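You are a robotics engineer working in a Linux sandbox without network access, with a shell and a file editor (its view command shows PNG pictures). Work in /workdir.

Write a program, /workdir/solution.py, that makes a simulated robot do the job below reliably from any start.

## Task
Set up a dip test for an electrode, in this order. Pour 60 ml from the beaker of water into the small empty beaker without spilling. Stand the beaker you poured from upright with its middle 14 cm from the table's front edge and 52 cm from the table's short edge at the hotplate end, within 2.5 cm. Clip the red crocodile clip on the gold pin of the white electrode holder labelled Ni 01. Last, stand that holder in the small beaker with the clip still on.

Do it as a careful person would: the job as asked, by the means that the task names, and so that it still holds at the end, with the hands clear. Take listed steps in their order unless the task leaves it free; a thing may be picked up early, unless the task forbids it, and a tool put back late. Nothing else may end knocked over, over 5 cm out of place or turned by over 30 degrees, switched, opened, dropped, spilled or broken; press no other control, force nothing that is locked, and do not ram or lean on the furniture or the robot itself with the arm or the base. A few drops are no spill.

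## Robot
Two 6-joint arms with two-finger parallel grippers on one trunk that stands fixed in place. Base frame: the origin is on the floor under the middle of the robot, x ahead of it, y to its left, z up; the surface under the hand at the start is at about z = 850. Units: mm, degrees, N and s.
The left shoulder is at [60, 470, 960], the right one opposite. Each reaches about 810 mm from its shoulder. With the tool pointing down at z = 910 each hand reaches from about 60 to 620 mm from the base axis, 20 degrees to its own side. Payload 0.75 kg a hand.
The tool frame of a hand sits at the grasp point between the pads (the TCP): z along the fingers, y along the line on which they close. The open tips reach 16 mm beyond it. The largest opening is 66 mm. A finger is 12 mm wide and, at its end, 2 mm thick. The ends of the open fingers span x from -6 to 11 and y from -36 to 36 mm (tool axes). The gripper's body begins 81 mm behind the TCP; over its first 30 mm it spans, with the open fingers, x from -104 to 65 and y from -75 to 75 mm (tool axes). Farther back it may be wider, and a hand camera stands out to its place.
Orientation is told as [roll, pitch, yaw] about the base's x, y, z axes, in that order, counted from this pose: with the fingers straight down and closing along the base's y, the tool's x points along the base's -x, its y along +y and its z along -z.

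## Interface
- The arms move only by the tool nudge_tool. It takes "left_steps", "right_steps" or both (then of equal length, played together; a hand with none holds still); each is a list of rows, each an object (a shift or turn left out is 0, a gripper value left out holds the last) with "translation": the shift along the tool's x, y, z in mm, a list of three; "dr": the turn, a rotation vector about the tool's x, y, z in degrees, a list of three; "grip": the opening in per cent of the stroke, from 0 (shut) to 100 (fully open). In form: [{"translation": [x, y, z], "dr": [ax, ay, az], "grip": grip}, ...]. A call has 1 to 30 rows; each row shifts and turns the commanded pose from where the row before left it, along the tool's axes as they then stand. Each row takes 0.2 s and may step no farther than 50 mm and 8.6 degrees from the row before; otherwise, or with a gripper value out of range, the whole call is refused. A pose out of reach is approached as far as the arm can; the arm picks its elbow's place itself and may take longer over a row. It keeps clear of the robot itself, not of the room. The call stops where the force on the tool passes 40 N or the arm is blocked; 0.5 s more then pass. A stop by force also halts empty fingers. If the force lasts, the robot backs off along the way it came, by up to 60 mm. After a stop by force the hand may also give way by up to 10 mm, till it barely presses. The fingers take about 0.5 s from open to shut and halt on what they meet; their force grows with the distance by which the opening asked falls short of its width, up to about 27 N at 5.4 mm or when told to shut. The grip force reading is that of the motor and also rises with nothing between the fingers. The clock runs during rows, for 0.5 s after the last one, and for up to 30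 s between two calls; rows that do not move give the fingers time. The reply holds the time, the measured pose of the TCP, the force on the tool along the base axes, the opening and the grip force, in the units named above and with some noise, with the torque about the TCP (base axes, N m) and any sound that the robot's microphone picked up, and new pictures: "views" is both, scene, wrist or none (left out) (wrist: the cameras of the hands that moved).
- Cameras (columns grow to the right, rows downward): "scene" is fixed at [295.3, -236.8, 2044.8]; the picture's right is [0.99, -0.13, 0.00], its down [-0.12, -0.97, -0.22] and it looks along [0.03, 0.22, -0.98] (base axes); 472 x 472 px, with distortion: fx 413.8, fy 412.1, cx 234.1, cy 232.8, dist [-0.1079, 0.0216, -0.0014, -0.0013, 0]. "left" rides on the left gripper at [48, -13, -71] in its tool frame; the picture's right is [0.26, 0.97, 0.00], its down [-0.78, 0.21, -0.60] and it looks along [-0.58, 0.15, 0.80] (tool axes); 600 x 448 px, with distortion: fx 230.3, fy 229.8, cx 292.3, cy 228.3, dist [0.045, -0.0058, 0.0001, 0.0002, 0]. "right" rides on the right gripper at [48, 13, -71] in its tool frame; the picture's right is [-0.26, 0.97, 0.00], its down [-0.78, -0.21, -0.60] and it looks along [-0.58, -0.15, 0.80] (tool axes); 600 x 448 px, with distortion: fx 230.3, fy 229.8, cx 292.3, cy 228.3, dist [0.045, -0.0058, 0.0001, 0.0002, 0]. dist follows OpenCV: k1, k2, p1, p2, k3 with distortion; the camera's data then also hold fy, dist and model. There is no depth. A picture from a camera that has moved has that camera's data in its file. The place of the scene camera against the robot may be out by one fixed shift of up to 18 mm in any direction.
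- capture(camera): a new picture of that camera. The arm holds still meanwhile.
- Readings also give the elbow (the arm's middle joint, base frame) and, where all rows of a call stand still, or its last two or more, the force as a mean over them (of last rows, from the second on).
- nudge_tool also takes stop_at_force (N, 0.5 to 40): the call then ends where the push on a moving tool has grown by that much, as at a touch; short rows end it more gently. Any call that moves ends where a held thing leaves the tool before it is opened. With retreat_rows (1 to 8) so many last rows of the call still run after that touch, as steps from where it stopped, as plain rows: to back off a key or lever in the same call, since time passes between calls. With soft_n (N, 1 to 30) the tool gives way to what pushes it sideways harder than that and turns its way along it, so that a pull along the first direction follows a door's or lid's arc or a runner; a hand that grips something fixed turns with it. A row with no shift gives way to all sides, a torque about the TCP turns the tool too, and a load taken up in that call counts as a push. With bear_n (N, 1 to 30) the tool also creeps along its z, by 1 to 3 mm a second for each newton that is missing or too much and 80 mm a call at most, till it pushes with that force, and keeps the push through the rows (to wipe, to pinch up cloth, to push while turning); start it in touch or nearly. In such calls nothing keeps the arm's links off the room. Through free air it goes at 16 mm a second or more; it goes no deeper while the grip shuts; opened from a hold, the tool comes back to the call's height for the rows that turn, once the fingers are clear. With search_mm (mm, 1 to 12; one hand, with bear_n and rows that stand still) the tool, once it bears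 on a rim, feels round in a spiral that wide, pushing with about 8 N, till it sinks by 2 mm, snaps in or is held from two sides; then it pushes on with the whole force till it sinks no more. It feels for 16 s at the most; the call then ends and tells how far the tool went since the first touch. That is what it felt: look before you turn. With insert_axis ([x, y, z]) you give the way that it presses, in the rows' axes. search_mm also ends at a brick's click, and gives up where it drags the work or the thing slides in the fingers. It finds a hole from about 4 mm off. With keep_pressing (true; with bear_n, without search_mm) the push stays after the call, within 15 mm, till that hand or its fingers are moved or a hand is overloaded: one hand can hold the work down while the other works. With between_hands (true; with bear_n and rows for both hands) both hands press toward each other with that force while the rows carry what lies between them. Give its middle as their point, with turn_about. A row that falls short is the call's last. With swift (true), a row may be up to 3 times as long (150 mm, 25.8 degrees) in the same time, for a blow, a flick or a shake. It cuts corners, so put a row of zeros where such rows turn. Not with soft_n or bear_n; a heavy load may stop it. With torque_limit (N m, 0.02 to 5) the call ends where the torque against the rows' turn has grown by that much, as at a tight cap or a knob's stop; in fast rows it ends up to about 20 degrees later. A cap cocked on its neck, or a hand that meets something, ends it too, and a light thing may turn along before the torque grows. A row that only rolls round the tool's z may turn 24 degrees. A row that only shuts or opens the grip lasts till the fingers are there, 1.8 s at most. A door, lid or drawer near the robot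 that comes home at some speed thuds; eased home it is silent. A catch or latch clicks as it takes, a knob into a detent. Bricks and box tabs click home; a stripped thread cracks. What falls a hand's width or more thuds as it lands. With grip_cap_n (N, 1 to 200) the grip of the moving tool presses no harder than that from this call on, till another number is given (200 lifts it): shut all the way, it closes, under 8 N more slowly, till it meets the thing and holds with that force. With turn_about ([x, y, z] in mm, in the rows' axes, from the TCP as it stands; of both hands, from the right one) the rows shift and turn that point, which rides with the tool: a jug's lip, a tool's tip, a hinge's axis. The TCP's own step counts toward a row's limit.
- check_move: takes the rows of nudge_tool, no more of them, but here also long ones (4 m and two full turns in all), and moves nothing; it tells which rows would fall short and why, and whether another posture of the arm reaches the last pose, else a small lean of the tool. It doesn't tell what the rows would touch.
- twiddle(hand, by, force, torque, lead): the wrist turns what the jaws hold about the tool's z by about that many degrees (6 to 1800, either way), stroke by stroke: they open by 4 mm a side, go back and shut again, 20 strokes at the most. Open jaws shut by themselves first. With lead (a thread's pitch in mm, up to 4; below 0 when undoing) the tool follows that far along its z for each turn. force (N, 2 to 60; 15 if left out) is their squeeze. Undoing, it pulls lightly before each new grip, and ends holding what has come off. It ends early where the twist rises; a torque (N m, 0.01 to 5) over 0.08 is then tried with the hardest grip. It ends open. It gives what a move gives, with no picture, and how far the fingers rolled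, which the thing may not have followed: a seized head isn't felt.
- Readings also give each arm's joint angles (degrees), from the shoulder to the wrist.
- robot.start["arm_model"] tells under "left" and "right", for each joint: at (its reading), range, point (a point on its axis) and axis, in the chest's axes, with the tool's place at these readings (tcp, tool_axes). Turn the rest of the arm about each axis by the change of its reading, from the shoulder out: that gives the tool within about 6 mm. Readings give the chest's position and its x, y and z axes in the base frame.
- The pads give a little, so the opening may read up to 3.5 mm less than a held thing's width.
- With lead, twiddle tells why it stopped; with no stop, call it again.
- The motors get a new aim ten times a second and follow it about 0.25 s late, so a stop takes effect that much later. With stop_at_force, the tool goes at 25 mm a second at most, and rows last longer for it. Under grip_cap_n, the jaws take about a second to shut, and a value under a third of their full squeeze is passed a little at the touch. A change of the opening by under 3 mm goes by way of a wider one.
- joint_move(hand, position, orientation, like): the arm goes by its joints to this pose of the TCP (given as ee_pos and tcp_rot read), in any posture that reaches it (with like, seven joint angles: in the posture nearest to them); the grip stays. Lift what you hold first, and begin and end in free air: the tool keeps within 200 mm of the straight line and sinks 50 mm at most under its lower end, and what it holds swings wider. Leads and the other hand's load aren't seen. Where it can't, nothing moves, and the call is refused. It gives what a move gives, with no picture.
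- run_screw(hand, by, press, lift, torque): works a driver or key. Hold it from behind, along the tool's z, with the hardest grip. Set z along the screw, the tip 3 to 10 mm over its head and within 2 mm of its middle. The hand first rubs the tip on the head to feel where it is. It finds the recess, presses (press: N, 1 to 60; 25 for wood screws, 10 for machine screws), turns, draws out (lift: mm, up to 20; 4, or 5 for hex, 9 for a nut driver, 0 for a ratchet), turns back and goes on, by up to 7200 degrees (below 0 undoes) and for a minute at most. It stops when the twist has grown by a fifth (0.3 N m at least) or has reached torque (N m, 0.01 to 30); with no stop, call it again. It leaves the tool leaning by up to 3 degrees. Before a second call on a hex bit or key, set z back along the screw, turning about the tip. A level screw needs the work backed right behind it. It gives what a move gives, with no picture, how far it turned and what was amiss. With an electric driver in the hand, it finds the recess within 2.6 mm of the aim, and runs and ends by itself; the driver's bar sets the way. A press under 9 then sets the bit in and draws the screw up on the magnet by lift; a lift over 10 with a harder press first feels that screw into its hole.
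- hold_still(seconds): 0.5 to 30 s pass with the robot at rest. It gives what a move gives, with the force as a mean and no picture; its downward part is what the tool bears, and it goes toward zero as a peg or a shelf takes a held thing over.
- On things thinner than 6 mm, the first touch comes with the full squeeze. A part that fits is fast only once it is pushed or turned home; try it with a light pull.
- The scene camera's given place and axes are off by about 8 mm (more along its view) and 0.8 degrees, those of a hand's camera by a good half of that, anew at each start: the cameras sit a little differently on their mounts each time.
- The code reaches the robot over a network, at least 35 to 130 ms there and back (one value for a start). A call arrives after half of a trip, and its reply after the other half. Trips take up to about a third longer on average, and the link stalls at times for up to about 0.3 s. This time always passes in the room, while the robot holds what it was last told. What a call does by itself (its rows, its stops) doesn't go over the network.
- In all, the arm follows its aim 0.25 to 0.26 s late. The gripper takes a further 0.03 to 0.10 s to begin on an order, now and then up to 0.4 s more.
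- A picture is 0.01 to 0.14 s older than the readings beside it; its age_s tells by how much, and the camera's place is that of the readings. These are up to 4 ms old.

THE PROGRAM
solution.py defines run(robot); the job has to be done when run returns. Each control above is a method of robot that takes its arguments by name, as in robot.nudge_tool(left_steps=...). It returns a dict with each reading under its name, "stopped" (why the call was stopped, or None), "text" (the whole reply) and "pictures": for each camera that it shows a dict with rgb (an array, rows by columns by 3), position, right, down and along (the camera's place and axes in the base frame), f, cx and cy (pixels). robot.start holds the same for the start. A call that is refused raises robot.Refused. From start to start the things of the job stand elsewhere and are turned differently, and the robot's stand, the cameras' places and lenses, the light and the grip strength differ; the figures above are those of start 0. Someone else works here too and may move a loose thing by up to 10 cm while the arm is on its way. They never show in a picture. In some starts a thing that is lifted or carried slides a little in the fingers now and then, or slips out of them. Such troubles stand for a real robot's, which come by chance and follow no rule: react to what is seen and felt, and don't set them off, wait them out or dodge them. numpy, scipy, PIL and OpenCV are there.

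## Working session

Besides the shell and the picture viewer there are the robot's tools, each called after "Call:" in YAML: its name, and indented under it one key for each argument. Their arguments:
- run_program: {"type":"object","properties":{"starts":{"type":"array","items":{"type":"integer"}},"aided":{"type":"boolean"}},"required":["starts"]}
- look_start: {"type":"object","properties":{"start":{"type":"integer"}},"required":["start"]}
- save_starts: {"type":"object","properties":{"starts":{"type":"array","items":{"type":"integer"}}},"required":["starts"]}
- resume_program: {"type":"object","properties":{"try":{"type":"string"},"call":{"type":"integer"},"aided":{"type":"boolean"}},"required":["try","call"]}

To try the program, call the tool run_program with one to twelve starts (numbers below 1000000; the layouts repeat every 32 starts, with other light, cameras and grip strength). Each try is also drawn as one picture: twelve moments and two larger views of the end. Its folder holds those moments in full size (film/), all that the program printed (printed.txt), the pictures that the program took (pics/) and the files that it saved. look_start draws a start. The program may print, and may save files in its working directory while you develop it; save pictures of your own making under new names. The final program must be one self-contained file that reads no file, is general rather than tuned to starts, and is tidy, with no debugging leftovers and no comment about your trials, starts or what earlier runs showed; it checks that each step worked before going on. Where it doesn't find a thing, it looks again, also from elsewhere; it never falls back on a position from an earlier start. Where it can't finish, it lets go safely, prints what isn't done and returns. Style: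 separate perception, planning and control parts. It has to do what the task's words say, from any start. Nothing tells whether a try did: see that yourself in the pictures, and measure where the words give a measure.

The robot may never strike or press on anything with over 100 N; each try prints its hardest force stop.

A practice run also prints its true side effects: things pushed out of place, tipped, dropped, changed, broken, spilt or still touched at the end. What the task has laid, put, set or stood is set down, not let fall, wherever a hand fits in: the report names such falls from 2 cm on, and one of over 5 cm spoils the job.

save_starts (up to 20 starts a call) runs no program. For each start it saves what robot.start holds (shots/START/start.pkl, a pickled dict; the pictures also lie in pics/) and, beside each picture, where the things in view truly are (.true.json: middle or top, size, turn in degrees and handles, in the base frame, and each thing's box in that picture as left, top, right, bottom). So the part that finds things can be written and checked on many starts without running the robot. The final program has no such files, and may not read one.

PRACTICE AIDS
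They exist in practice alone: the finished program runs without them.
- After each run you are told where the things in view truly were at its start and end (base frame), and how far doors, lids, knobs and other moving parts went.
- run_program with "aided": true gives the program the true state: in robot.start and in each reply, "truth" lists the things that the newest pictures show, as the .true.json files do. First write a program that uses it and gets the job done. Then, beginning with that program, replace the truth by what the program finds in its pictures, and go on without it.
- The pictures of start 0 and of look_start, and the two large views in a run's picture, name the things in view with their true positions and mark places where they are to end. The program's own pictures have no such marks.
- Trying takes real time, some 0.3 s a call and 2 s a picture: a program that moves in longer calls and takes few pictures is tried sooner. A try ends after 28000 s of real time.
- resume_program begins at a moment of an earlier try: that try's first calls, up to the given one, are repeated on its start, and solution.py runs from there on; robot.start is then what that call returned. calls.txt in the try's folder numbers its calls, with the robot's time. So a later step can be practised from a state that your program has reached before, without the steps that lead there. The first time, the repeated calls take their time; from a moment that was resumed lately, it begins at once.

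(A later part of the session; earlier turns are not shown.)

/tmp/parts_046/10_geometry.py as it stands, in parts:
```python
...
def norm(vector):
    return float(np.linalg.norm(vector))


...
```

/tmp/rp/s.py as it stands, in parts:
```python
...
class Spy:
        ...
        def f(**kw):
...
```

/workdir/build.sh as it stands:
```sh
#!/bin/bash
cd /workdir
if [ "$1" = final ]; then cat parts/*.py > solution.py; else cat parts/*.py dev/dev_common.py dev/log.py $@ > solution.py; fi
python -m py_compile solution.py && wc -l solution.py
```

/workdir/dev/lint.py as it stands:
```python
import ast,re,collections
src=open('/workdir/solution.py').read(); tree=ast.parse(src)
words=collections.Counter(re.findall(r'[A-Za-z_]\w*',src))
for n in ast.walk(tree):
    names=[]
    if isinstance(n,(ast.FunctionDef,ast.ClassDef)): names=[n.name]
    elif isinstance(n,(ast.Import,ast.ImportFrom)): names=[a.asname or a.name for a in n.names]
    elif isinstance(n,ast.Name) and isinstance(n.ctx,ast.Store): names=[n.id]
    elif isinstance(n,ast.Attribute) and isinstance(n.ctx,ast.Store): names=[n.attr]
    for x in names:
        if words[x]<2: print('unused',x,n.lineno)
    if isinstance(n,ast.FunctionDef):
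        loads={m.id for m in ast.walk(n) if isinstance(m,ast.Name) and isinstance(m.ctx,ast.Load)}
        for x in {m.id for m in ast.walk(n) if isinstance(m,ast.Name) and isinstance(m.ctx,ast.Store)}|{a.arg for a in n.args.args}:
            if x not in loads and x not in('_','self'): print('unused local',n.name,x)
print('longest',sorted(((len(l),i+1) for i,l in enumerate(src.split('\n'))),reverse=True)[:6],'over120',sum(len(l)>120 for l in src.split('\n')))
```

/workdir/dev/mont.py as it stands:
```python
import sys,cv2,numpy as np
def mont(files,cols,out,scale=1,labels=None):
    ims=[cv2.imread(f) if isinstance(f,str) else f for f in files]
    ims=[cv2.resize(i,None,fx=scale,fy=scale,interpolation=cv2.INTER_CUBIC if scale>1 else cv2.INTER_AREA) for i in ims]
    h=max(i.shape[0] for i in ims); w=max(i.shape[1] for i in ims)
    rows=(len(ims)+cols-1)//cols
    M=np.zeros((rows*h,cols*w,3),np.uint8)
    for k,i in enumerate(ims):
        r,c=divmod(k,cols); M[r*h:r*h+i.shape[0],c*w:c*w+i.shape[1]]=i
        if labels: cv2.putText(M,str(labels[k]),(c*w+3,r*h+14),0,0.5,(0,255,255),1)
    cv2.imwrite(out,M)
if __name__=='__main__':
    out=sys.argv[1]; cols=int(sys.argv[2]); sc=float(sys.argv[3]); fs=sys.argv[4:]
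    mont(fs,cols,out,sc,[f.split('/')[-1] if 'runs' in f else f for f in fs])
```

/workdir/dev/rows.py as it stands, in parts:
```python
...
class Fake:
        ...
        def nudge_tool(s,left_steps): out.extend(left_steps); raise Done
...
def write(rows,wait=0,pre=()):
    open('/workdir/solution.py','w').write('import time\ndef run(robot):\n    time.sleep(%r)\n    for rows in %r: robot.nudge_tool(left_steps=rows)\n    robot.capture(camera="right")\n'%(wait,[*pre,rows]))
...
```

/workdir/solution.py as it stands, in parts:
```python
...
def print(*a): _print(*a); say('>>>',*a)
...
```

View /workdir/view/a.png

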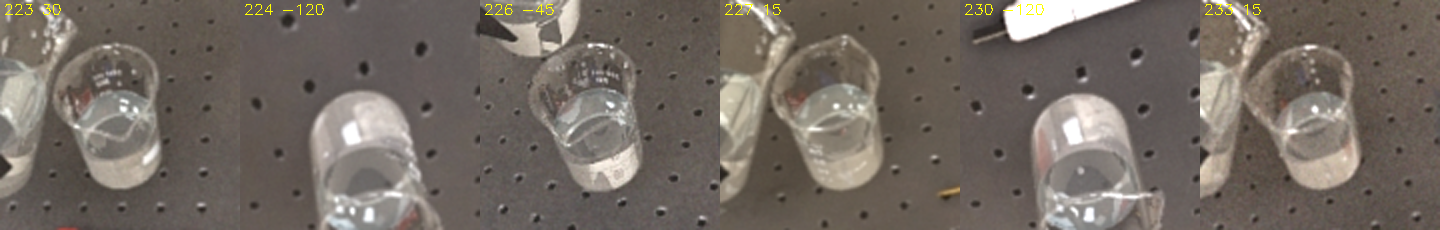

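```bash
cd /workdir && ./build.sh final && python dev/lint.py && cp -r parts /tmp/parts_050 && cp solution.py /tmp/solution_050.py && diff solution.py /tmp/solution_046.py
```

```text
2267 solution.py
unused __matmul__ 98
longest [(130, 2125), (130, 1319), (130, 1285), (129, 1536), (129, 857), (128, 1279)] over120 35
1073c1073
<     undrained = 3.5 + dose / 6.5
---
>     undrained = 6.0 + dose / 9
1600,1602d1599
<     def wait(self, seconds):
<         self.order(self.robot.hold_still, seconds=seconds)
< 
1976,1977c1973
<         """Millilitres in the small beaker as the watching hand sees them once the water has calmed."""
<         self.watcher.wait(2.0)
---
>         """Millilitres in the small beaker as the watching hand sees them."""
1980c1976
<         level = water_in(views, self.pouring.small.refitted(views, 3.0))
---
>         level = water_in(views, self.pouring.small)
```

Call:
run_program:
  starts: [235,236,237,238,239,240,241,242,243,244,245,246]
  aided: false

```text
start 235: the program ran to its end; ended at 420 s after 241 calls; force stops 0; side effects: none; picture: runs/050_start235/film.png
truly, at the start (base frame, mm): rinse beaker middle [509.0, 95.0, 892.0], turned 115.0 degrees; small beaker middle [413.0, 14.0, 886.0], turned 159.0 degrees; optical table front edge top [375.0, 30.0, 850.0], turned -90.0 degrees; red crocodile clip middle [521.0, -221.0, 855.0], turned 0.0 degrees; electrode holder middle [441.0, -140.0, 856.0], turned -90.0 degrees
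truly, at the end (base frame, mm): rinse beaker middle [385.0, 125.0, 892.0], turned -133.0 degrees; small beaker middle [413.0, 14.0, 886.0], turned 160.0 degrees; optical table front edge top [375.0, 30.0, 850.0], turned -90.0 degrees; red crocodile clip middle [411.0, -34.0, 971.0], turned -177.0 degrees; electrode holder middle [415.0, 3.0, 907.0], turned 165.0 degrees; red lead middle [562.0, -304.0, 866.0]; notebook middle [380.0, -695.0, 856.0], turned -94.0 degrees; long stir bar middle [600.0, -635.0, 858.0], turned -88.0 degrees; glass dish middle [600.0, -635.0, 856.0], turned -90.0 degrees
truly, parts that move: heat knob turns from 0 (shut) to 280 (open) degrees: 0 at the start, 0 to 0 on the way, 0 at the end; stirring speed knob turns from 0 (shut) to 280 (open) degrees: 0 at the start, 0 to 0 on the way, 0 at the end
The dip test is set up.

start 236: the program ran to its end; ended at 425 s after 259 calls; force stops 0; side effects: none; picture: runs/050_start236/film.png
truly, at the start (base frame, mm): rinse beaker middle [473.0, 142.0, 892.0], turned 91.0 degrees; small beaker middle [452.0, -6.0, 886.0], turned -67.0 degrees; optical table front edge top [375.0, 30.0, 850.0], turned -90.0 degrees; red crocodile clip middle [521.0, -221.0, 855.0], turned 0.0 degrees; electrode holder middle [441.0, -140.0, 856.0], turned -90.0 degrees
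truly, at the end (base frame, mm): rinse beaker middle [384.0, 126.0, 892.0], turned -134.0 degrees; small beaker middle [452.0, -6.0, 886.0], turned -67.0 degrees; optical table front edge top [375.0, 30.0, 850.0], turned -90.0 degrees; red crocodile clip middle [453.0, -52.0, 972.0], turned 173.0 degrees; electrode holder middle [453.0, -17.0, 907.0], turned -166.0 degrees; red lead middle [570.0, -315.0, 865.0]; notebook middle [380.0, -695.0, 856.0], turned -94.0 degrees; medium stir bar middle [584.0, -635.0, 858.0], turned -96.0 degrees; long stir bar middle [600.0, -635.0, 858.0], turned -88.0 degrees; glass dish middle [600.0, -635.0, 856.0], turned -90.0 degrees; short stir bar middle [616.0, -635.0, 858.0], turned -80.0 degrees
truly, parts that move: heat knob turns from 0 (shut) to 280 (open) degrees: 0 at the start, 0 to 0 on the way, 0 at the end; stirring speed knob turns from 0 (shut) to 280 (open) degrees: 0 at the start, 0 to 0 on the way, 0 at the end; potentiostat power button slides from 0 (shut) to 2 (open) mm: -0 at the start, -0 to -0 on the way, -0 at the end; potentiostat run button slides from 0 (shut) to 2 (open) mm: -0 at the start, -0 to -0 on the way, -0 at the end
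The dip test is set up.

start 237: the program ran to its end; ended at 400 s after 266 calls; force stops 0; side effects: none; picture: runs/050_start237/film.png
truly, at the start (base frame, mm): rinse beaker middle [464.0, 191.0, 892.0], turned 83.0 degrees; small beaker middle [410.0, -20.0, 886.0], turned -15.0 degrees; optical table front edge top [375.0, 80.0, 850.0], turned -90.0 degrees; red crocodile clip middle [521.0, -171.0, 855.0], turned 0.0 degrees; electrode holder middle [441.0, -90.0, 856.0], turned -90.0 degrees
truly, at the end (base frame, mm): rinse beaker middle [382.0, 171.0, 892.0], turned 44.0 degrees; small beaker middle [410.0, -20.0, 886.0], turned -15.0 degrees; optical table front edge top [375.0, 80.0, 850.0], turned -90.0 degrees; red crocodile clip middle [413.0, -67.0, 972.0], turned -179.0 degrees; electrode holder middle [414.0, -30.0, 907.0], turned 163.0 degrees; red lead middle [564.0, -289.0, 865.0]; notebook middle [380.0, -645.0, 856.0], turned -94.0 degrees; glass dish middle [600.0, -585.0, 856.0], turned -90.0 degrees; marker pen middle [545.0, -700.0, 859.0], turned -84.0 degrees
truly, parts that move: heat knob turns from 0 (shut) to 280 (open) degrees: 0 at the start, 0 to 0 on the way, 0 at the end; stirring speed knob turns from 0 (shut) to 280 (open) degrees: 0 at the start, 0 to 0 on the way, 0 at the end; potentiostat power button slides from 0 (shut) to 2 (open) mm: -0 at the start, -0 to -0 on the way, -0 at the end; potentiostat run button slides from 0 (shut) to 2 (open) mm: -0 at the start, -0 to -0 on the way, -0 at the end
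The dip test is set up.

start 238: the program ran to its end; ended at 319 s after 207 calls; force stops 0; side effects: none; picture: runs/050_start238/film.png
truly, at the start (base frame, mm): rinse beaker middle [456.0, 255.0, 892.0], turned 83.0 degrees; small beaker middle [382.0, 72.0, 886.0], turned 169.0 degrees; optical table front edge top [325.0, 80.0, 850.0], turned -90.0 degrees; red crocodile clip middle [471.0, -171.0, 855.0], turned 0.0 degrees; electrode holder middle [391.0, -90.0, 856.0], turned -90.0 degrees
truly, at the end (base frame, mm): rinse beaker middle [330.0, 176.0, 892.0], turned -43.0 degrees; small beaker middle [382.0, 72.0, 886.0], turned 169.0 degrees; optical table front edge top [325.0, 80.0, 850.0], turned -90.0 degrees; red crocodile clip middle [383.0, 22.0, 970.0], turned -158.0 degrees; electrode holder middle [384.0, 61.0, 907.0], turned -158.0 degrees; notebook middle [330.0, -645.0, 856.0], turned -94.0 degrees; red lead middle [518.0, -249.0, 866.0]; long stir bar middle [550.0, -585.0, 858.0], turned -88.0 degrees; glass dish middle [550.0, -585.0, 856.0], turned -90.0 degrees; marker pen middle [495.0, -700.0, 859.0], turned -84.0 degrees; webcam middle [689.0, -348.0, 909.0], turned -90.0 degrees
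truly, parts that move: heat knob turns from 0 (shut) to 280 (open) degrees: 0 at the start, 0 to 0 on the way, 0 at the end; stirring speed knob turns from 0 (shut) to 280 (open) degrees: 0 at the start, 0 to 0 on the way, 0 at the end; potentiostat power button slides from 0 (shut) to 2 (open) mm: -0 at the start, -0 to -0 on the way, -0 at the end; potentiostat run button slides from 0 (shut) to 2 (open) mm: -0 at the start, -0 to -0 on the way, -0 at the end
The dip test is set up.

start 239: the program ran to its end; ended at 412 s after 253 calls; force stops 0; side effects: none; picture: runs/050_start239/film.png
truly, at the start (base frame, mm): rinse beaker middle [454.0, 220.0, 892.0], turned 118.0 degrees; small beaker middle [360.0, 30.0, 886.0], turned 173.0 degrees; optical table front edge top [375.0, 30.0, 850.0], turned -90.0 degrees; red crocodile clip middle [521.0, -221.0, 855.0], turned 0.0 degrees; electrode holder middle [441.0, -140.0, 856.0], turned -90.0 degrees
truly, at the end (base frame, mm): rinse beaker middle [382.0, 124.0, 892.0], turned -150.0 degrees; small beaker middle [360.0, 30.0, 886.0], turned 174.0 degrees; optical table front edge top [375.0, 30.0, 850.0], turned -90.0 degrees; red crocodile clip middle [362.0, -18.0, 971.0], turned -179.0 degrees; electrode holder middle [362.0, 19.0, 907.0], turned -158.0 degrees; red lead middle [550.0, -294.0, 865.0]; notebook middle [380.0, -695.0, 856.0], turned -94.0 degrees; medium stir bar middle [584.0, -635.0, 858.0], turned -96.0 degrees
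truly, parts that move: heat knob turns from 0 (shut) to 280 (open) degrees: 0 at the start, 0 to 0 on the way, 0 at the end; stirring speed knob turns from 0 (shut) to 280 (open) degrees: 0 at the start, 0 to 0 on the way, 0 at the end
The dip test is set up.

start 240: the program ran to its end; ended at 330 s after 213 calls; force stops 0; side effects: none; picture: runs/050_start240/film.png
truly, at the start (base frame, mm): rinse beaker middle [496.0, 213.0, 892.0], turned 70.0 degrees; small beaker middle [477.0, 10.0, 886.0], turned -148.0 degrees; optical table front edge top [425.0, 80.0, 850.0], turned -90.0 degrees; red crocodile clip middle [571.0, -171.0, 855.0], turned 0.0 degrees; electrode holder middle [491.0, -90.0, 856.0], turned -90.0 degrees
truly, at the end (base frame, mm): rinse beaker middle [430.0, 177.0, 892.0], turned 13.0 degrees; small beaker middle [478.0, 10.0, 886.0], turned -148.0 degrees; optical table front edge top [425.0, 80.0, 850.0], turned -90.0 degrees; red crocodile clip middle [478.0, -37.0, 972.0], turned -179.0 degrees; electrode holder middle [480.0, 0.0, 907.0], turned 179.0 degrees; notebook middle [430.0, -645.0, 856.0], turned -94.0 degrees; red lead middle [615.0, -275.0, 866.0]; medium stir bar middle [634.0, -585.0, 858.0], turned -96.0 degrees; long stir bar middle [650.0, -585.0, 858.0], turned -88.0 degrees; glass dish middle [650.0, -585.0, 856.0], turned -90.0 degrees
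truly, parts that move: stirring speed knob turns from 0 (shut) to 280 (open) degrees: 0 at the start, 0 to 0 on the way, 0 at the end; heat knob turns from 0 (shut) to 280 (open) degrees: 0 at the start, 0 to 0 on the way, 0 at the end; potentiostat power button slides from 0 (shut) to 2 (open) mm: -0 at the start, -0 to -0 on the way, -0 at the end; potentiostat run button slides from 0 (shut) to 2 (open) mm: -0 at the start, -0 to -0 on the way, -0 at the end
The dip test is set up.

start 241: the program ran to its end; ended at 594 s after 352 calls; force stops 0; side effects: none; picture: runs/050_start241/film.png
truly, at the start (base frame, mm): rinse beaker middle [503.0, 144.0, 892.0], turned 95.0 degrees; small beaker middle [443.0, -34.0, 886.0], turned 17.0 degrees; optical table front edge top [375.0, 30.0, 850.0], turned -90.0 degrees; red crocodile clip middle [521.0, -221.0, 855.0], turned 0.0 degrees; electrode holder middle [441.0, -140.0, 856.0], turned -90.0 degrees
truly, at the end (base frame, mm): rinse beaker middle [386.0, 128.0, 892.0], turned -116.0 degrees; small beaker middle [443.0, -37.0, 886.0], turned 18.0 degrees; optical table front edge top [375.0, 30.0, 850.0], turned -90.0 degrees; red crocodile clip middle [446.0, -86.0, 971.0], turned -157.0 degrees; electrode holder middle [447.0, -47.0, 907.0], turned -171.0 degrees; red lead middle [550.0, -315.0, 866.0]; notebook middle [380.0, -695.0, 856.0], turned -94.0 degrees; medium stir bar middle [584.0, -635.0, 858.0], turned -96.0 degrees; long stir bar middle [600.0, -635.0, 858.0], turned -88.0 degrees; glass dish middle [600.0, -635.0, 856.0], turned -90.0 degrees
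truly, parts that move: heat knob turns from 0 (shut) to 280 (open) degrees: 0 at the start, 0 to 0 on the way, 0 at the end; stirring speed knob turns from 0 (shut) to 280 (open) degrees: 0 at the start, 0 to 0 on the way, 0 at the end; potentiostat power button slides from 0 (shut) to 2 (open) mm: -0 at the start, -0 to -0 on the way, -0 at the end; potentiostat run button slides from 0 (shut) to 2 (open) mm: -0 at the start, -0 to -0 on the way, -0 at the end
Could not stand the holder in the small beaker: the holder doesn't stand in the small beaker with the clip on.
The dip test is set up.

start 242: the program ran to its end; ended at 323 s after 205 calls; force stops 0; side effects: none; picture: runs/050_start242/film.png
truly, at the start (base frame, mm): rinse beaker middle [505.0, 166.0, 892.0], turned 15.0 degrees; small beaker middle [390.0, 74.0, 886.0], turned -51.0 degrees; optical table front edge top [375.0, 80.0, 850.0], turned -90.0 degrees; red crocodile clip middle [521.0, -171.0, 855.0], turned 0.0 degrees; electrode holder middle [441.0, -90.0, 856.0], turned -90.0 degrees
truly, at the end (base frame, mm): rinse beaker middle [380.0, 175.0, 892.0], turned 0.0 degrees; small beaker middle [390.0, 71.0, 886.0], turned -50.0 degrees; optical table front edge top [375.0, 80.0, 850.0], turned -90.0 degrees; red crocodile clip middle [384.0, 23.0, 971.0], turned -171.0 degrees; electrode holder middle [390.0, 60.0, 907.0], turned -148.0 degrees; notebook middle [380.0, -645.0, 856.0], turned -94.0 degrees; red lead middle [556.0, -249.0, 866.0]; long stir bar middle [600.0, -585.0, 858.0], turned -88.0 degrees; glass dish middle [600.0, -585.0, 856.0], turned -90.0 degrees; marker pen middle [545.0, -700.0, 859.0], turned -84.0 degrees
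truly, parts that move: heat knob turns from 0 (shut) to 280 (open) degrees: 0 at the start, 0 to 0 on the way, 0 at the end; stirring speed knob turns from 0 (shut) to 280 (open) degrees: 0 at the start, 0 to 0 on the way, 0 at the end; potentiostat power button slides from 0 (shut) to 2 (open) mm: -0 at the start, -0 to -0 on the way, -0 at the end; potentiostat run button slides from 0 (shut) to 2 (open) mm: -0 at the start, -0 to -0 on the way, -0 at the end
The dip test is set up.

start 243: the program ran to its end; ended at 324 s after 201 calls; force stops 0; side effects: none; picture: runs/050_start243/film.png
truly, at the start (base frame, mm): rinse beaker middle [493.0, 148.0, 892.0], turned -3.0 degrees; small beaker middle [421.0, 18.0, 886.0], turned 178.0 degrees; optical table front edge top [425.0, 80.0, 850.0], turned -90.0 degrees; red crocodile clip middle [571.0, -171.0, 855.0], turned 0.0 degrees; electrode holder middle [491.0, -90.0, 856.0], turned -90.0 degrees
truly, at the end (base frame, mm): rinse beaker middle [431.0, 174.0, 892.0], turned -45.0 degrees; small beaker middle [422.0, 15.0, 886.0], turned 178.0 degrees; optical table front edge top [425.0, 80.0, 850.0], turned -90.0 degrees; red crocodile clip middle [423.0, -34.0, 971.0], turned -172.0 degrees; electrode holder middle [425.0, 4.0, 907.0], turned -152.0 degrees; notebook middle [430.0, -645.0, 856.0], turned -94.0 degrees; red lead middle [601.0, -269.0, 866.0]; medium stir bar middle [634.0, -585.0, 858.0], turned -96.0 degrees; long stir bar middle [650.0, -585.0, 858.0], turned -88.0 degrees; glass dish middle [650.0, -585.0, 856.0], turned -90.0 degrees
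truly, parts that move: stirring speed knob turns from 0 (shut) to 280 (open) degrees: 0 at the start, 0 to 0 on the way, 0 at the end; heat knob turns from 0 (shut) to 280 (open) degrees: 0 at the start, 0 to 0 on the way, 0 at the end
The dip test is set up.

start 244: the program ran to its end; ended at 348 s after 204 calls; force stops 0; side effects: none; picture: runs/050_start244/film.png
truly, at the start (base frame, mm): rinse beaker middle [539.0, 224.0, 892.0], turned -148.0 degrees; small beaker middle [516.0, -26.0, 886.0], turned 172.0 degrees; optical table front edge top [425.0, 80.0, 850.0], turned -90.0 degrees; red crocodile clip middle [571.0, -171.0, 855.0], turned 0.0 degrees; electrode holder middle [491.0, -90.0, 856.0], turned -90.0 degrees
truly, at the end (base frame, mm): rinse beaker middle [436.0, 174.0, 892.0], turned -135.0 degrees; small beaker middle [516.0, -26.0, 886.0], turned 172.0 degrees; optical table front edge top [425.0, 80.0, 850.0], turned -90.0 degrees; red crocodile clip middle [510.0, -75.0, 971.0], turned -175.0 degrees; electrode holder middle [516.0, -37.0, 907.0], turned -154.0 degrees; notebook middle [430.0, -645.0, 856.0], turned -94.0 degrees; red lead middle [628.0, -268.0, 866.0]; glass dish middle [650.0, -585.0, 856.0], turned -90.0 degrees
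truly, parts that move: stirring speed knob turns from 0 (shut) to 280 (open) degrees: 0 at the start, 0 to 0 on the way, 0 at the end; heat knob turns from 0 (shut) to 280 (open) degrees: 0 at the start, 0 to 0 on the way, 0 at the end; potentiostat power button slides from 0 (shut) to 2 (open) mm: -0 at the start, -0 to -0 on the way, -0 at the end; potentiostat run button slides from 0 (shut) to 2 (open) mm: -0 at the start, -0 to -0 on the way, -0 at the end
The dip test is set up.

start 245: the program ran to its end; ended at 322 s after 200 calls; force stops 0; side effects: none; picture: runs/050_start245/film.png
truly, at the start (base frame, mm): rinse beaker middle [478.0, 225.0, 892.0], turned -107.0 degrees; small beaker middle [393.0, 36.0, 886.0], turned 75.0 degrees; optical table front edge top [375.0, 80.0, 850.0], turned -90.0 degrees; red crocodile clip middle [521.0, -171.0, 855.0], turned 0.0 degrees; electrode holder middle [441.0, -90.0, 856.0], turned -90.0 degrees
truly, at the end (base frame, mm): rinse beaker middle [386.0, 176.0, 892.0], turned -133.0 degrees; small beaker middle [393.0, 36.0, 886.0], turned 75.0 degrees; optical table front edge top [375.0, 80.0, 850.0], turned -90.0 degrees; red crocodile clip middle [393.0, -12.0, 971.0], turned -177.0 degrees; electrode holder middle [394.0, 25.0, 907.0], turned -159.0 degrees; notebook middle [380.0, -645.0, 856.0], turned -94.0 degrees; red lead middle [556.0, -263.0, 865.0]; medium stir bar middle [584.0, -585.0, 858.0], turned -96.0 degrees; long stir bar middle [600.0, -585.0, 858.0], turned -88.0 degrees; glass dish middle [600.0, -585.0, 856.0], turned -90.0 degrees; marker pen middle [545.0, -700.0, 859.0], turned -84.0 degrees
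truly, parts that move: heat knob turns from 0 (shut) to 280 (open) degrees: 0 at the start, 0 to 0 on the way, 0 at the end; stirring speed knob turns from 0 (shut) to 280 (open) degrees: 0 at the start, 0 to 0 on the way, 0 at the end; potentiostat power button slides from 0 (shut) to 2 (open) mm: -0 at the start, -0 to -0 on the way, -0 at the end; potentiostat run button slides from 0 (shut) to 2 (open) mm: -0 at the start, -0 to -0 on the way, -0 at the end
The dip test is set up.

start 246: the program ran to its end; ended at 363 s after 239 calls; force stops 0; side effects: none; picture: runs/050_start246/film.png
truly, at the start (base frame, mm): rinse beaker middle [555.0, 143.0, 892.0], turned -106.0 degrees; small beaker middle [475.0, 20.0, 886.0], turned 80.0 degrees; optical table front edge top [425.0, 80.0, 850.0], turned -90.0 degrees; red crocodile clip middle [571.0, -171.0, 855.0], turned 0.0 degrees; electrode holder middle [491.0, -90.0, 856.0], turned -90.0 degrees
truly, at the end (base frame, mm): rinse beaker middle [434.0, 177.0, 892.0], turned -134.0 degrees; small beaker middle [475.0, 20.0, 886.0], turned 80.0 degrees; optical table front edge top [425.0, 80.0, 850.0], turned -90.0 degrees; red crocodile clip middle [476.0, -28.0, 971.0], turned -171.0 degrees; electrode holder middle [477.0, 9.0, 907.0], turned -150.0 degrees; notebook middle [430.0, -645.0, 856.0], turned -94.0 degrees; red lead middle [616.0, -270.0, 866.0]; medium stir bar middle [634.0, -585.0, 858.0], turned -96.0 degrees; long stir bar middle [650.0, -585.0, 858.0], turned -88.0 degrees; glass dish middle [650.0, -585.0, 856.0], turned -90.0 degrees; short stir bar middle [666.0, -585.0, 858.0], turned -80.0 degrees
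truly, parts that move: stirring speed knob turns from 0 (shut) to 280 (open) degrees: 0 at the start, 0 to 0 on the way, 0 at the end; heat knob turns from 0 (shut) to 280 (open) degrees: 0 at the start, 0 to 0 on the way, 0 at the end
The dip test is set up.
```

```bash
cd /workdir && cmp solution.py /tmp/solution_050.py && python dev/ver.py 050 235:413,14 236:452,-6 237:410,-20 238:382,72 239:360,30 240:478,10 241:443,-37 242:390,71 243:422,15 244:516,-26 245:393,36 246:475,20 | python -c "
import sys,numpy as np
for l in sys.stdin:
    w=l.split(); v=[int(x.split(':')[1]) for x in w[1:]]; v=[x for x in v if x>30]; print(w[0],'small, median of',len(v),'pictures:',np.median(v))"
python dev/ver2.py 050 235:509,95,385,125 236:473,142,384,126 237:464,191,382,171 238:456,255,330,176 239:454,220,382,124 240:496,213,430,177 241:503,144,386,128 242:505,166,380,175 243:493,148,431,174 244:539,224,436,174 245:478,225,386,176 246:555,143,434,177
python - <<'EOF'
import math
E={235:((385,125),(375,30)),236:((384,126),(375,30)),237:((382,171),(375,80)),238:((330,176),(325,80)),239:((382,124),(375,30)),240:((430,177),(425,80)),241:((386,128),(375,30)),242:((380,175),(375,80)),243:((431,174),(425,80)),244:((436,174),(425,80)),245:((386,176),(375,80)),246:((434,177),(425,80))}
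print({k:round(math.hypot(a[0]-b[0],a[1]-b[1]-100),1) for k,(a,b) in E.items()})
EOF
grep -c hold_still runs/050_start*/calls.txt | sed 's/runs.050_start//;s/.calls.txt//' | tr '\n' ' '; echo; ls runs/050_start241/pics | grep png | tail -48 | tr '\n' ' '
```

```text
235 small, median of 17 pictures: 59.0
236 small, median of 15 pictures: 59.0
237 small, median of 16 pictures: 56.0
238 small, median of 14 pictures: 61.5
239 small, median of 16 pictures: 58.0
240 small, median of 21 pictures: 61.0
241 small, median of 28 pictures: 59.0
242 small, median of 17 pictures: 59.0
243 small, median of 15 pictures: 61.0
244 small, median of 13 pictures: 60.0
245 small, median of 18 pictures: 59.0
246 small, median of 19 pictures: 59.0
235 before 149.1 after 89.4 poured 59.7
236 before nan after 89.1 poured nan
237 before 149.7 after 91.6 poured 58.0
238 before 148.9 after 87.3 poured 61.6
239 before 150.0 after 90.9 poured 59.1
240 before 149.6 after 86.4 poured 63.2
241 before 150.1 after 90.5 poured 59.7
242 before 149.1 after 90.8 poured 58.3
243 before 149.7 after 88.6 poured 61.1
244 before 149.0 after 90.0 poured 59.0
245 before 149.1 after 88.4 poured 60.7
246 before 149.5 after 89.2 poured 60.3
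{235: 11.2, 236: 9.8, 237: 11.4, 238: 6.4, 239: 9.2, 240: 5.8, 241: 11.2, 242: 7.1, 243: 8.5, 244: 12.5, 245: 11.7, 246: 9.5}
235:1 236:1 237:1 238:1 239:1 240:2 241:1 242:1 243:1 244:1 245:1 246:1 
192_right.png 194_right.png 196_right.png 211_right.png 214_right.png 216_right.png 232_right.png 234_right.png 235_left.png 241_left.png 243_left.png 244_right.png 246_right.png 248_right.png 262_right.png 263_left.png 277_right.png 278_left.png 281_left.png 285_right.png 287_right.png 289_right.png 291_right.png 293_right.png 294_left.png 298_left.png 300_left.png 302_left.png 304_left.png 307_left.png 308_right.png 311_right.png 313_right.png 333_right.png 335_right.png 336_left.png 341_left.png 343_left.png 344_right.png 346_right.png 348_right.png 369_right.png 370_left.png 383_right.png 384_left.png 388_left.png 390_left.png 392_left.png 
```

View /workdir/view/ends.png

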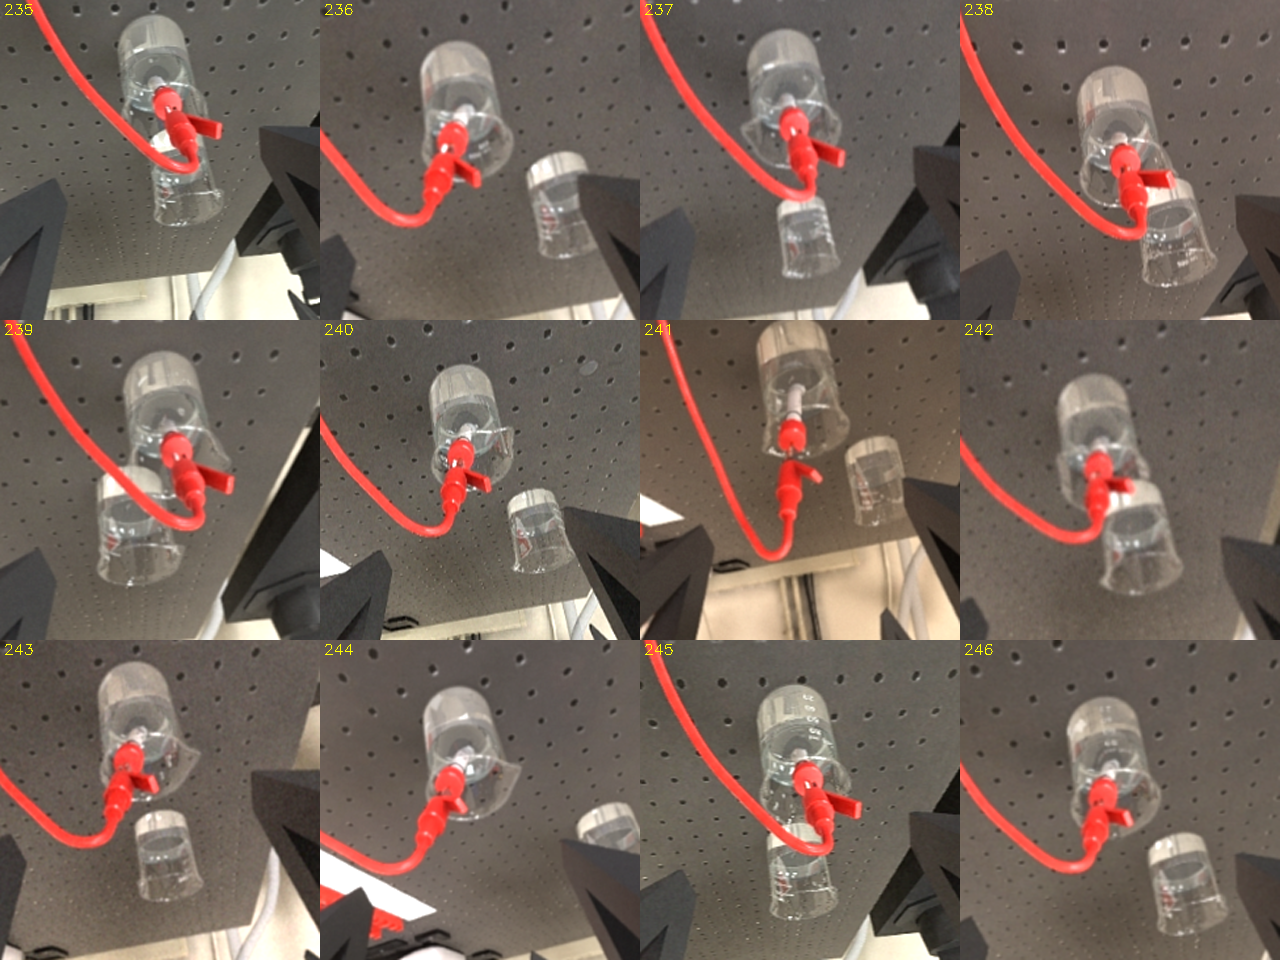

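```bash
cd /workdir && python - <<'EOF'
import sys; sys.path.insert(0,'dev')
from mont import mont; import cv2
N=['248_right','262_right','263_left','277_right','278_left','285_right','287_right','291_right','293_right']
mont([cv2.resize(cv2.imread(f'runs/050_start241/pics/{n}.png'),(480,358)) for n in N],3,'view/a.png',1,N)
EOF
grep -n "" runs/050_start241/calls.txt | sed -n '216,250p' | cut -d: -f2- | cut -c1-70 | tr '\n' '|'
```

```text
216 355.6 s nudge_tool|217 357.2 s nudge_tool|218 358.0 s nudge_tool|219 358.8 s nudge_tool|220 359.6 s nudge_tool|221 360.6 s nudge_tool|222 361.4 s nudge_tool|223 364.6 s nudge_tool|224 371.2 s nudge_tool|225 372.0 s joint_move|226 372.9 s joint_move|227 379.6 s nudge_tool|228 379.6 s capture|229 379.8 s capture|230 381.5 s nudge_tool|231 385.3 s nudge_tool|232 386.1 s nudge_tool|233 388.1 s nudge_tool|234 389.4 s nudge_tool|235 390.4 s nudge_tool|236 391.2 s nudge_tool|237 395.2 s nudge_tool|238 398.4 s nudge_tool|239 399.6 s nudge_tool|240 400.6 s nudge_tool|241 403.0 s nudge_tool|242 403.1 s capture|243 403.4 s capture|244 408.7 s nudge_tool|245 410.0 s nudge_tool|246 410.1 s capture|247 411.1 s nudge_tool|248 414.2 s nudge_tool|249 414.3 s capture|250 415.8 s nudge_tool|
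```

View /workdir/view/a.png

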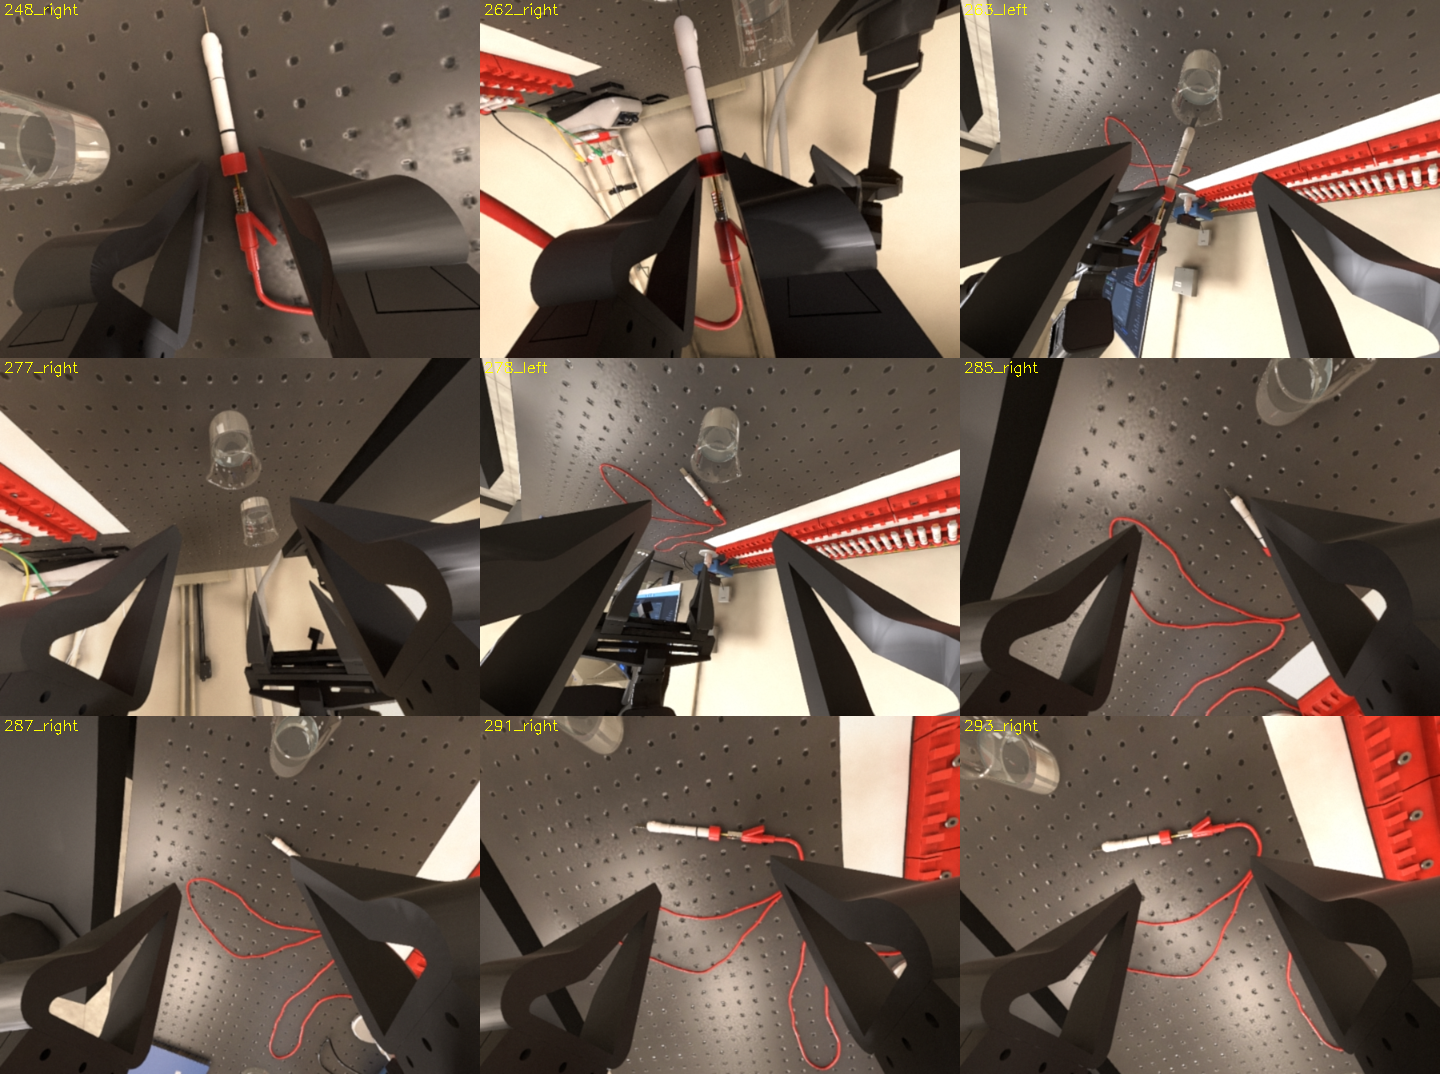

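```bash
cd /workdir && ls runs/050_start241/film | tr '\n' ' '; cat > solution.py <<'EOF'
def run(robot):
    s = robot.start
    print({k: s[k] for k in s if k.startswith('right') and 'joint' not in k}, s.get('heard'), s.get('stopped'))
    for cam in ('left', 'right'):
        r = robot.capture(camera=cam)
        for t in r.get('truth') or []:
            if t['name'] in ('small beaker', 'electrode holder', 'red crocodile clip') and t['centre'][0] < 650:
                print(cam, {k: t[k] for k in ('name', 'centre', 'yaw', 'tilt', 'foot_top_z') if k in t})
EOF
```

```text
00_0s.png 01_26s.png 02_64s.png 03_95s.png 04_126s.png 05_162s.png 06_199s.png 07_251s.png 08_312s.png 09_391s.png 10_489s.png 11_594s.png 
```

Call:
resume_program:
  try: "050_start241"
  call: 233
  aided: true

```text
start 241: the program ran to its end; ended at 388 s after 2 calls; force stops 0; side effects: holder is still touched; picture: runs/051_start241/film.png
truly, at the start (base frame, mm): rinse beaker middle [503.0, 144.0, 892.0], turned 95.0 degrees; small beaker middle [443.0, -34.0, 886.0], turned 17.0 degrees; optical table front edge top [375.0, 30.0, 850.0], turned -90.0 degrees; red crocodile clip middle [521.0, -221.0, 855.0], turned 0.0 degrees; electrode holder middle [441.0, -140.0, 856.0], turned -90.0 degrees
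truly, at the end (base frame, mm): rinse beaker middle [386.0, 128.0, 892.0], turned -116.0 degrees; small beaker middle [443.0, -34.0, 886.0], turned 17.0 degrees; red crocodile clip middle [433.0, -64.0, 982.0], turned 178.0 degrees; electrode holder middle [441.0, -44.0, 912.0], turned 164.0 degrees; paper strip middle [698.0, -68.0, 850.0], its own corners [[668.0, 204.0, 850.0], [669.0, -340.0, 850.0], [727.0, -340.0, 850.0], [726.0, 204.0, 850.0]], 100% lying open; red lead middle [566.0, -319.0, 868.0]; paper strip middle [821.0, -80.0, 850.0], its own corners [[795.0, 192.0, 850.0], [794.0, -352.0, 850.0], [848.0, -352.0, 850.0], [849.0, 192.0, 850.0]], 100% lying open; webcam middle [739.0, -398.0, 909.0], turned -90.0 degrees
truly, parts that move: heat knob turns from 0 (shut) to 280 (open) degrees: 0 at the start, 0 to 0 on the way, 0 at the end; stirring speed knob turns from 0 (shut) to 280 (open) degrees: 0 at the start, 0 to 0 on the way, 0 at the end; potentiostat power button slides from 0 (shut) to 2 (open) mm: -0 at the start, -0 to -0 on the way, -0 at the end; potentiostat run button slides from 0 (shut) to 2 (open) mm: -0 at the start, -0 to -0 on the way, -0 at the end
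{'right_ee_pos': [425.5, -52.7, 942.7], 'right_tcp_rot': [-6.8, -68.9, 98.3], 'right_wrist_force': [-2.5, -1.6, 5.7], 'right_moment': [-0.22, -0.19, -0.29], 'right_grip_width': 13.4, 'right_grasp_force': 21.7, 'right_elbow': [225.9, -365.9, 1195.0]} None None
left {'name': 'small beaker', 'centre': [443.0, -34.0, 886.0], 'yaw': 17.0, 'tilt': 0, 'foot_top_z': [850.0, 921.0]}
left {'name': 'red crocodile clip', 'centre': [433.0, -64.0, 982.0], 'yaw': 178.0, 'tilt': 16, 'foot_top_z': [956.0, 1009.0]}
left {'name': 'electrode holder', 'centre': [441.0, -44.0, 912.0], 'yaw': 164.0, 'tilt': 16, 'foot_top_z': [852.0, 971.0]}
right {'name': 'small beaker', 'centre': [443.0, -34.0, 886.0], 'yaw': 17.0, 'tilt': 0, 'foot_top_z': [850.0, 921.0]}
right {'name': 'red crocodile clip', 'centre': [433.0, -64.0, 982.0], 'yaw': 178.0, 'tilt': 16, 'foot_top_z': [956.0, 1009.0]}
right {'name': 'electrode holder', 'centre': [441.0, -44.0, 912.0], 'yaw': 164.0, 'tilt': 16, 'foot_top_z': [852.0, 971.0]}
```

Call:
resume_program:
  try: "050_start241"
  call: 237
  aided: true

```text
start 241: the program ran to its end; ended at 395 s after 2 calls; force stops 0; side effects: red clip is still touched; red lead is still touched; picture: runs/052_start241/film.png
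truly, at the start (base frame, mm): rinse beaker middle [503.0, 144.0, 892.0], turned 95.0 degrees; small beaker middle [443.0, -34.0, 886.0], turned 17.0 degrees; optical table front edge top [375.0, 30.0, 850.0], turned -90.0 degrees; red crocodile clip middle [521.0, -221.0, 855.0], turned 0.0 degrees; electrode holder middle [441.0, -140.0, 856.0], turned -90.0 degrees
truly, at the end (base frame, mm): rinse beaker middle [386.0, 128.0, 892.0], turned -116.0 degrees; small beaker middle [443.0, -37.0, 886.0], turned 18.0 degrees; optical table front edge top [375.0, 30.0, 850.0], turned -90.0 degrees; red crocodile clip middle [448.0, -123.0, 985.0], turned 173.0 degrees; electrode holder middle [446.0, -69.0, 935.0], turned 161.0 degrees; red lead middle [566.0, -336.0, 870.0]; paper strip middle [698.0, -68.0, 850.0], its own corners [[668.0, 204.0, 850.0], [669.0, -340.0, 850.0], [727.0, -340.0, 850.0], [726.0, 204.0, 850.0]], 100% lying open; webcam middle [739.0, -398.0, 909.0], turned -90.0 degrees; paper strip middle [821.0, -80.0, 850.0], its own corners [[795.0, 192.0, 850.0], [794.0, -352.0, 850.0], [848.0, -352.0, 850.0], [849.0, 192.0, 850.0]], 100% lying open
{'right_ee_pos': [421.7, -123.7, 966.6], 'right_tcp_rot': [-6.3, -68.7, 97.9], 'right_wrist_force': [14.1, 8.3, -5.5], 'right_moment': [-0.1, -0.1, -0.4], 'right_grip_width': 32.4, 'right_grasp_force': 0.1, 'right_elbow': [206.9, -405.9, 1221.0]} None None
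left {'name': 'small beaker', 'centre': [443.0, -37.0, 886.0], 'yaw': 18.0, 'tilt': 0, 'foot_top_z': [850.0, 921.0]}
left {'name': 'red crocodile clip', 'centre': [448.0, -123.0, 985.0], 'yaw': 172.0, 'tilt': 48, 'foot_top_z': [961.0, 1010.0]}
left {'name': 'electrode holder', 'centre': [446.0, -69.0, 935.0], 'yaw': 160.0, 'tilt': 48, 'foot_top_z': [887.0, 982.0]}
right {'name': 'small beaker', 'centre': [443.0, -37.0, 886.0], 'yaw': 18.0, 'tilt': 0, 'foot_top_z': [850.0, 921.0]}
right {'name': 'red crocodile clip', 'centre': [448.0, -123.0, 985.0], 'yaw': 173.0, 'tilt': 48, 'foot_top_z': [961.0, 1010.0]}
right {'name': 'electrode holder', 'centre': [446.0, -69.0, 935.0], 'yaw': 161.0, 'tilt': 48, 'foot_top_z': [887.0, 982.0]}
```

```bash
cd /workdir && ./build.sh final && ls runs | tail -3
```

```text
2267 solution.py
050_start246
051_start241
052_start241
```

```bash
cd /workdir && python - <<'EOF'
import sys,glob; sys.path.insert(0,'dev')
from mont import mont; import cv2
F=sorted(glob.glob('runs/051_start241/pics/*.png'))[-2:]+sorted(glob.glob('runs/052_start241/pics/*.png'))[-2:]
print(F)
def crop(f):
    im=cv2.imread(f)
    im=im[40:330,130:420] if 'left' in f else im[0:448,76:524]
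    return cv2.resize(cv2.convertScaleAbs(im,alpha=1.5),(600,600),interpolation=cv2.INTER_CUBIC)
mont([crop(f) for f in F],2,'view/a.png',1,[f[5:8]+f[-10:] for f in F])
EOF
```

```text
['runs/051_start241/pics/269_left.png', 'runs/051_start241/pics/270_right.png', 'runs/052_start241/pics/274_left.png', 'runs/052_start241/pics/275_right.png']
```

View /workdir/view/a.png

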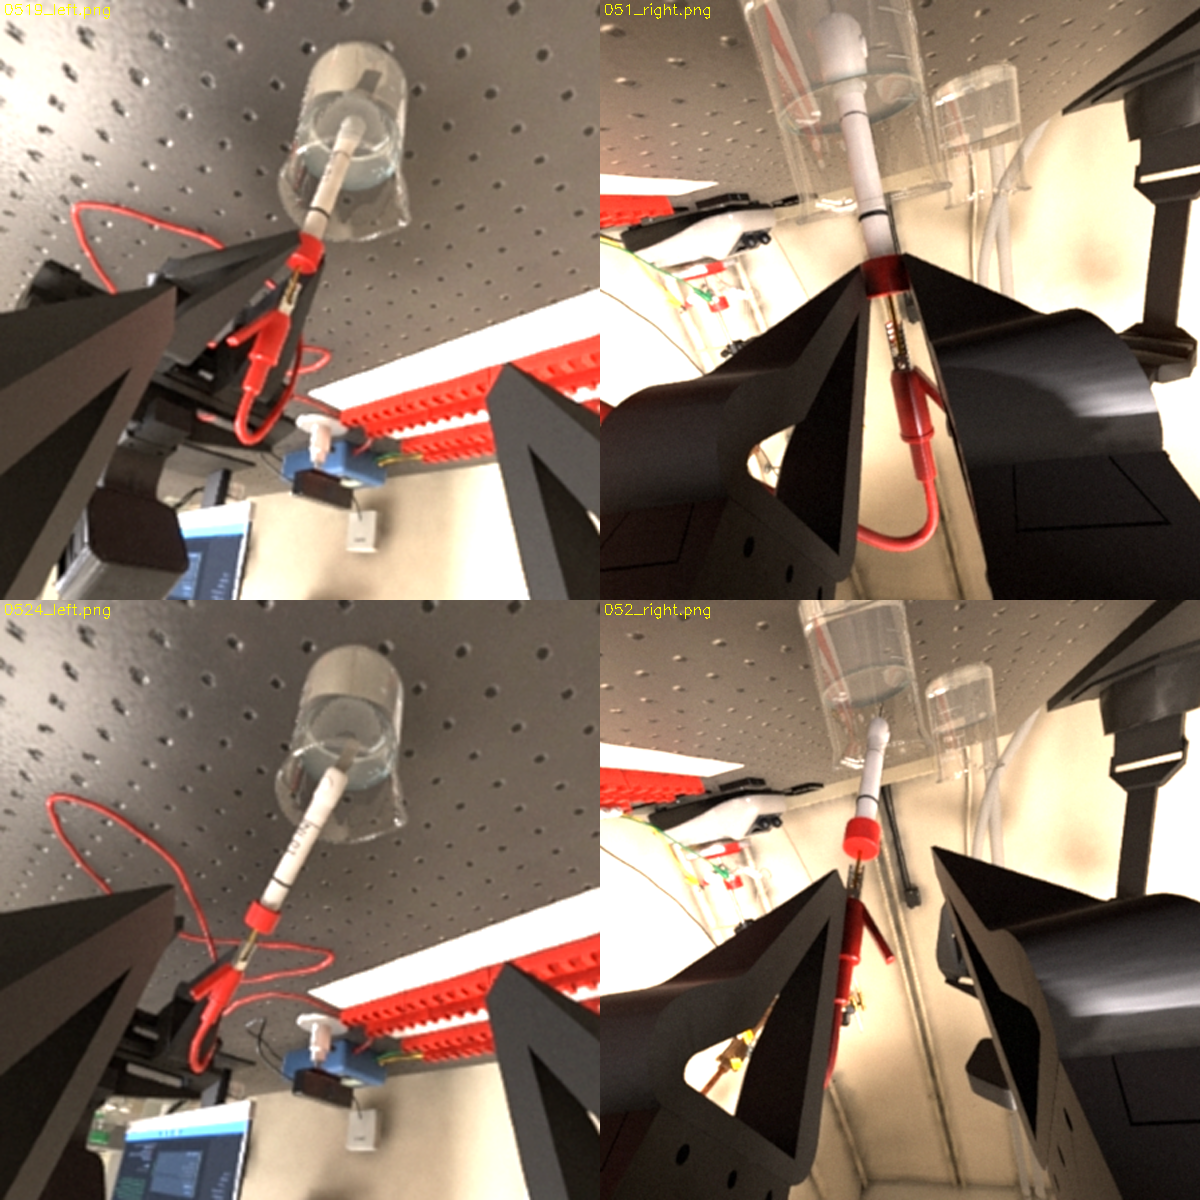

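```bash
cd /workdir && cat > dev/rel.py <<'EOF'
"""writes a release experiment to solution.py: rel.py 'grip or [x,y,z] steps'"""
import sys
open('/workdir/solution.py','w').write('''import numpy as np
def run(robot):
    for step in %s:
        if step=='look':
            r=robot.capture(camera='left'); robot.capture(camera='right')
            print([(t['centre'],t['tilt']) for n in ('red crocodile clip','electrode holder','small beaker') for t in r['truth'] if t['name']==n and t['centre'][0]<650],r['right_ee_pos'],r['right_grip_width'])
        elif np.ndim(step)==0: robot.nudge_tool(right_steps=[{'grip':min(100,step/0.66)}])
        else:
            n=int(np.ceil(np.linalg.norm(step)/5)); robot.nudge_tool(right_steps=[{'translation':(np.array(step)/n).tolist()}]*n)
'''%sys.argv[1])
EOF
python dev/rel.py "[22,32,32,'look',[0,0,-20],'look',[0,0,-20],'look',[0,0,-35],'look',[0,0,-30],'look']"
```

```text
(no output)
```

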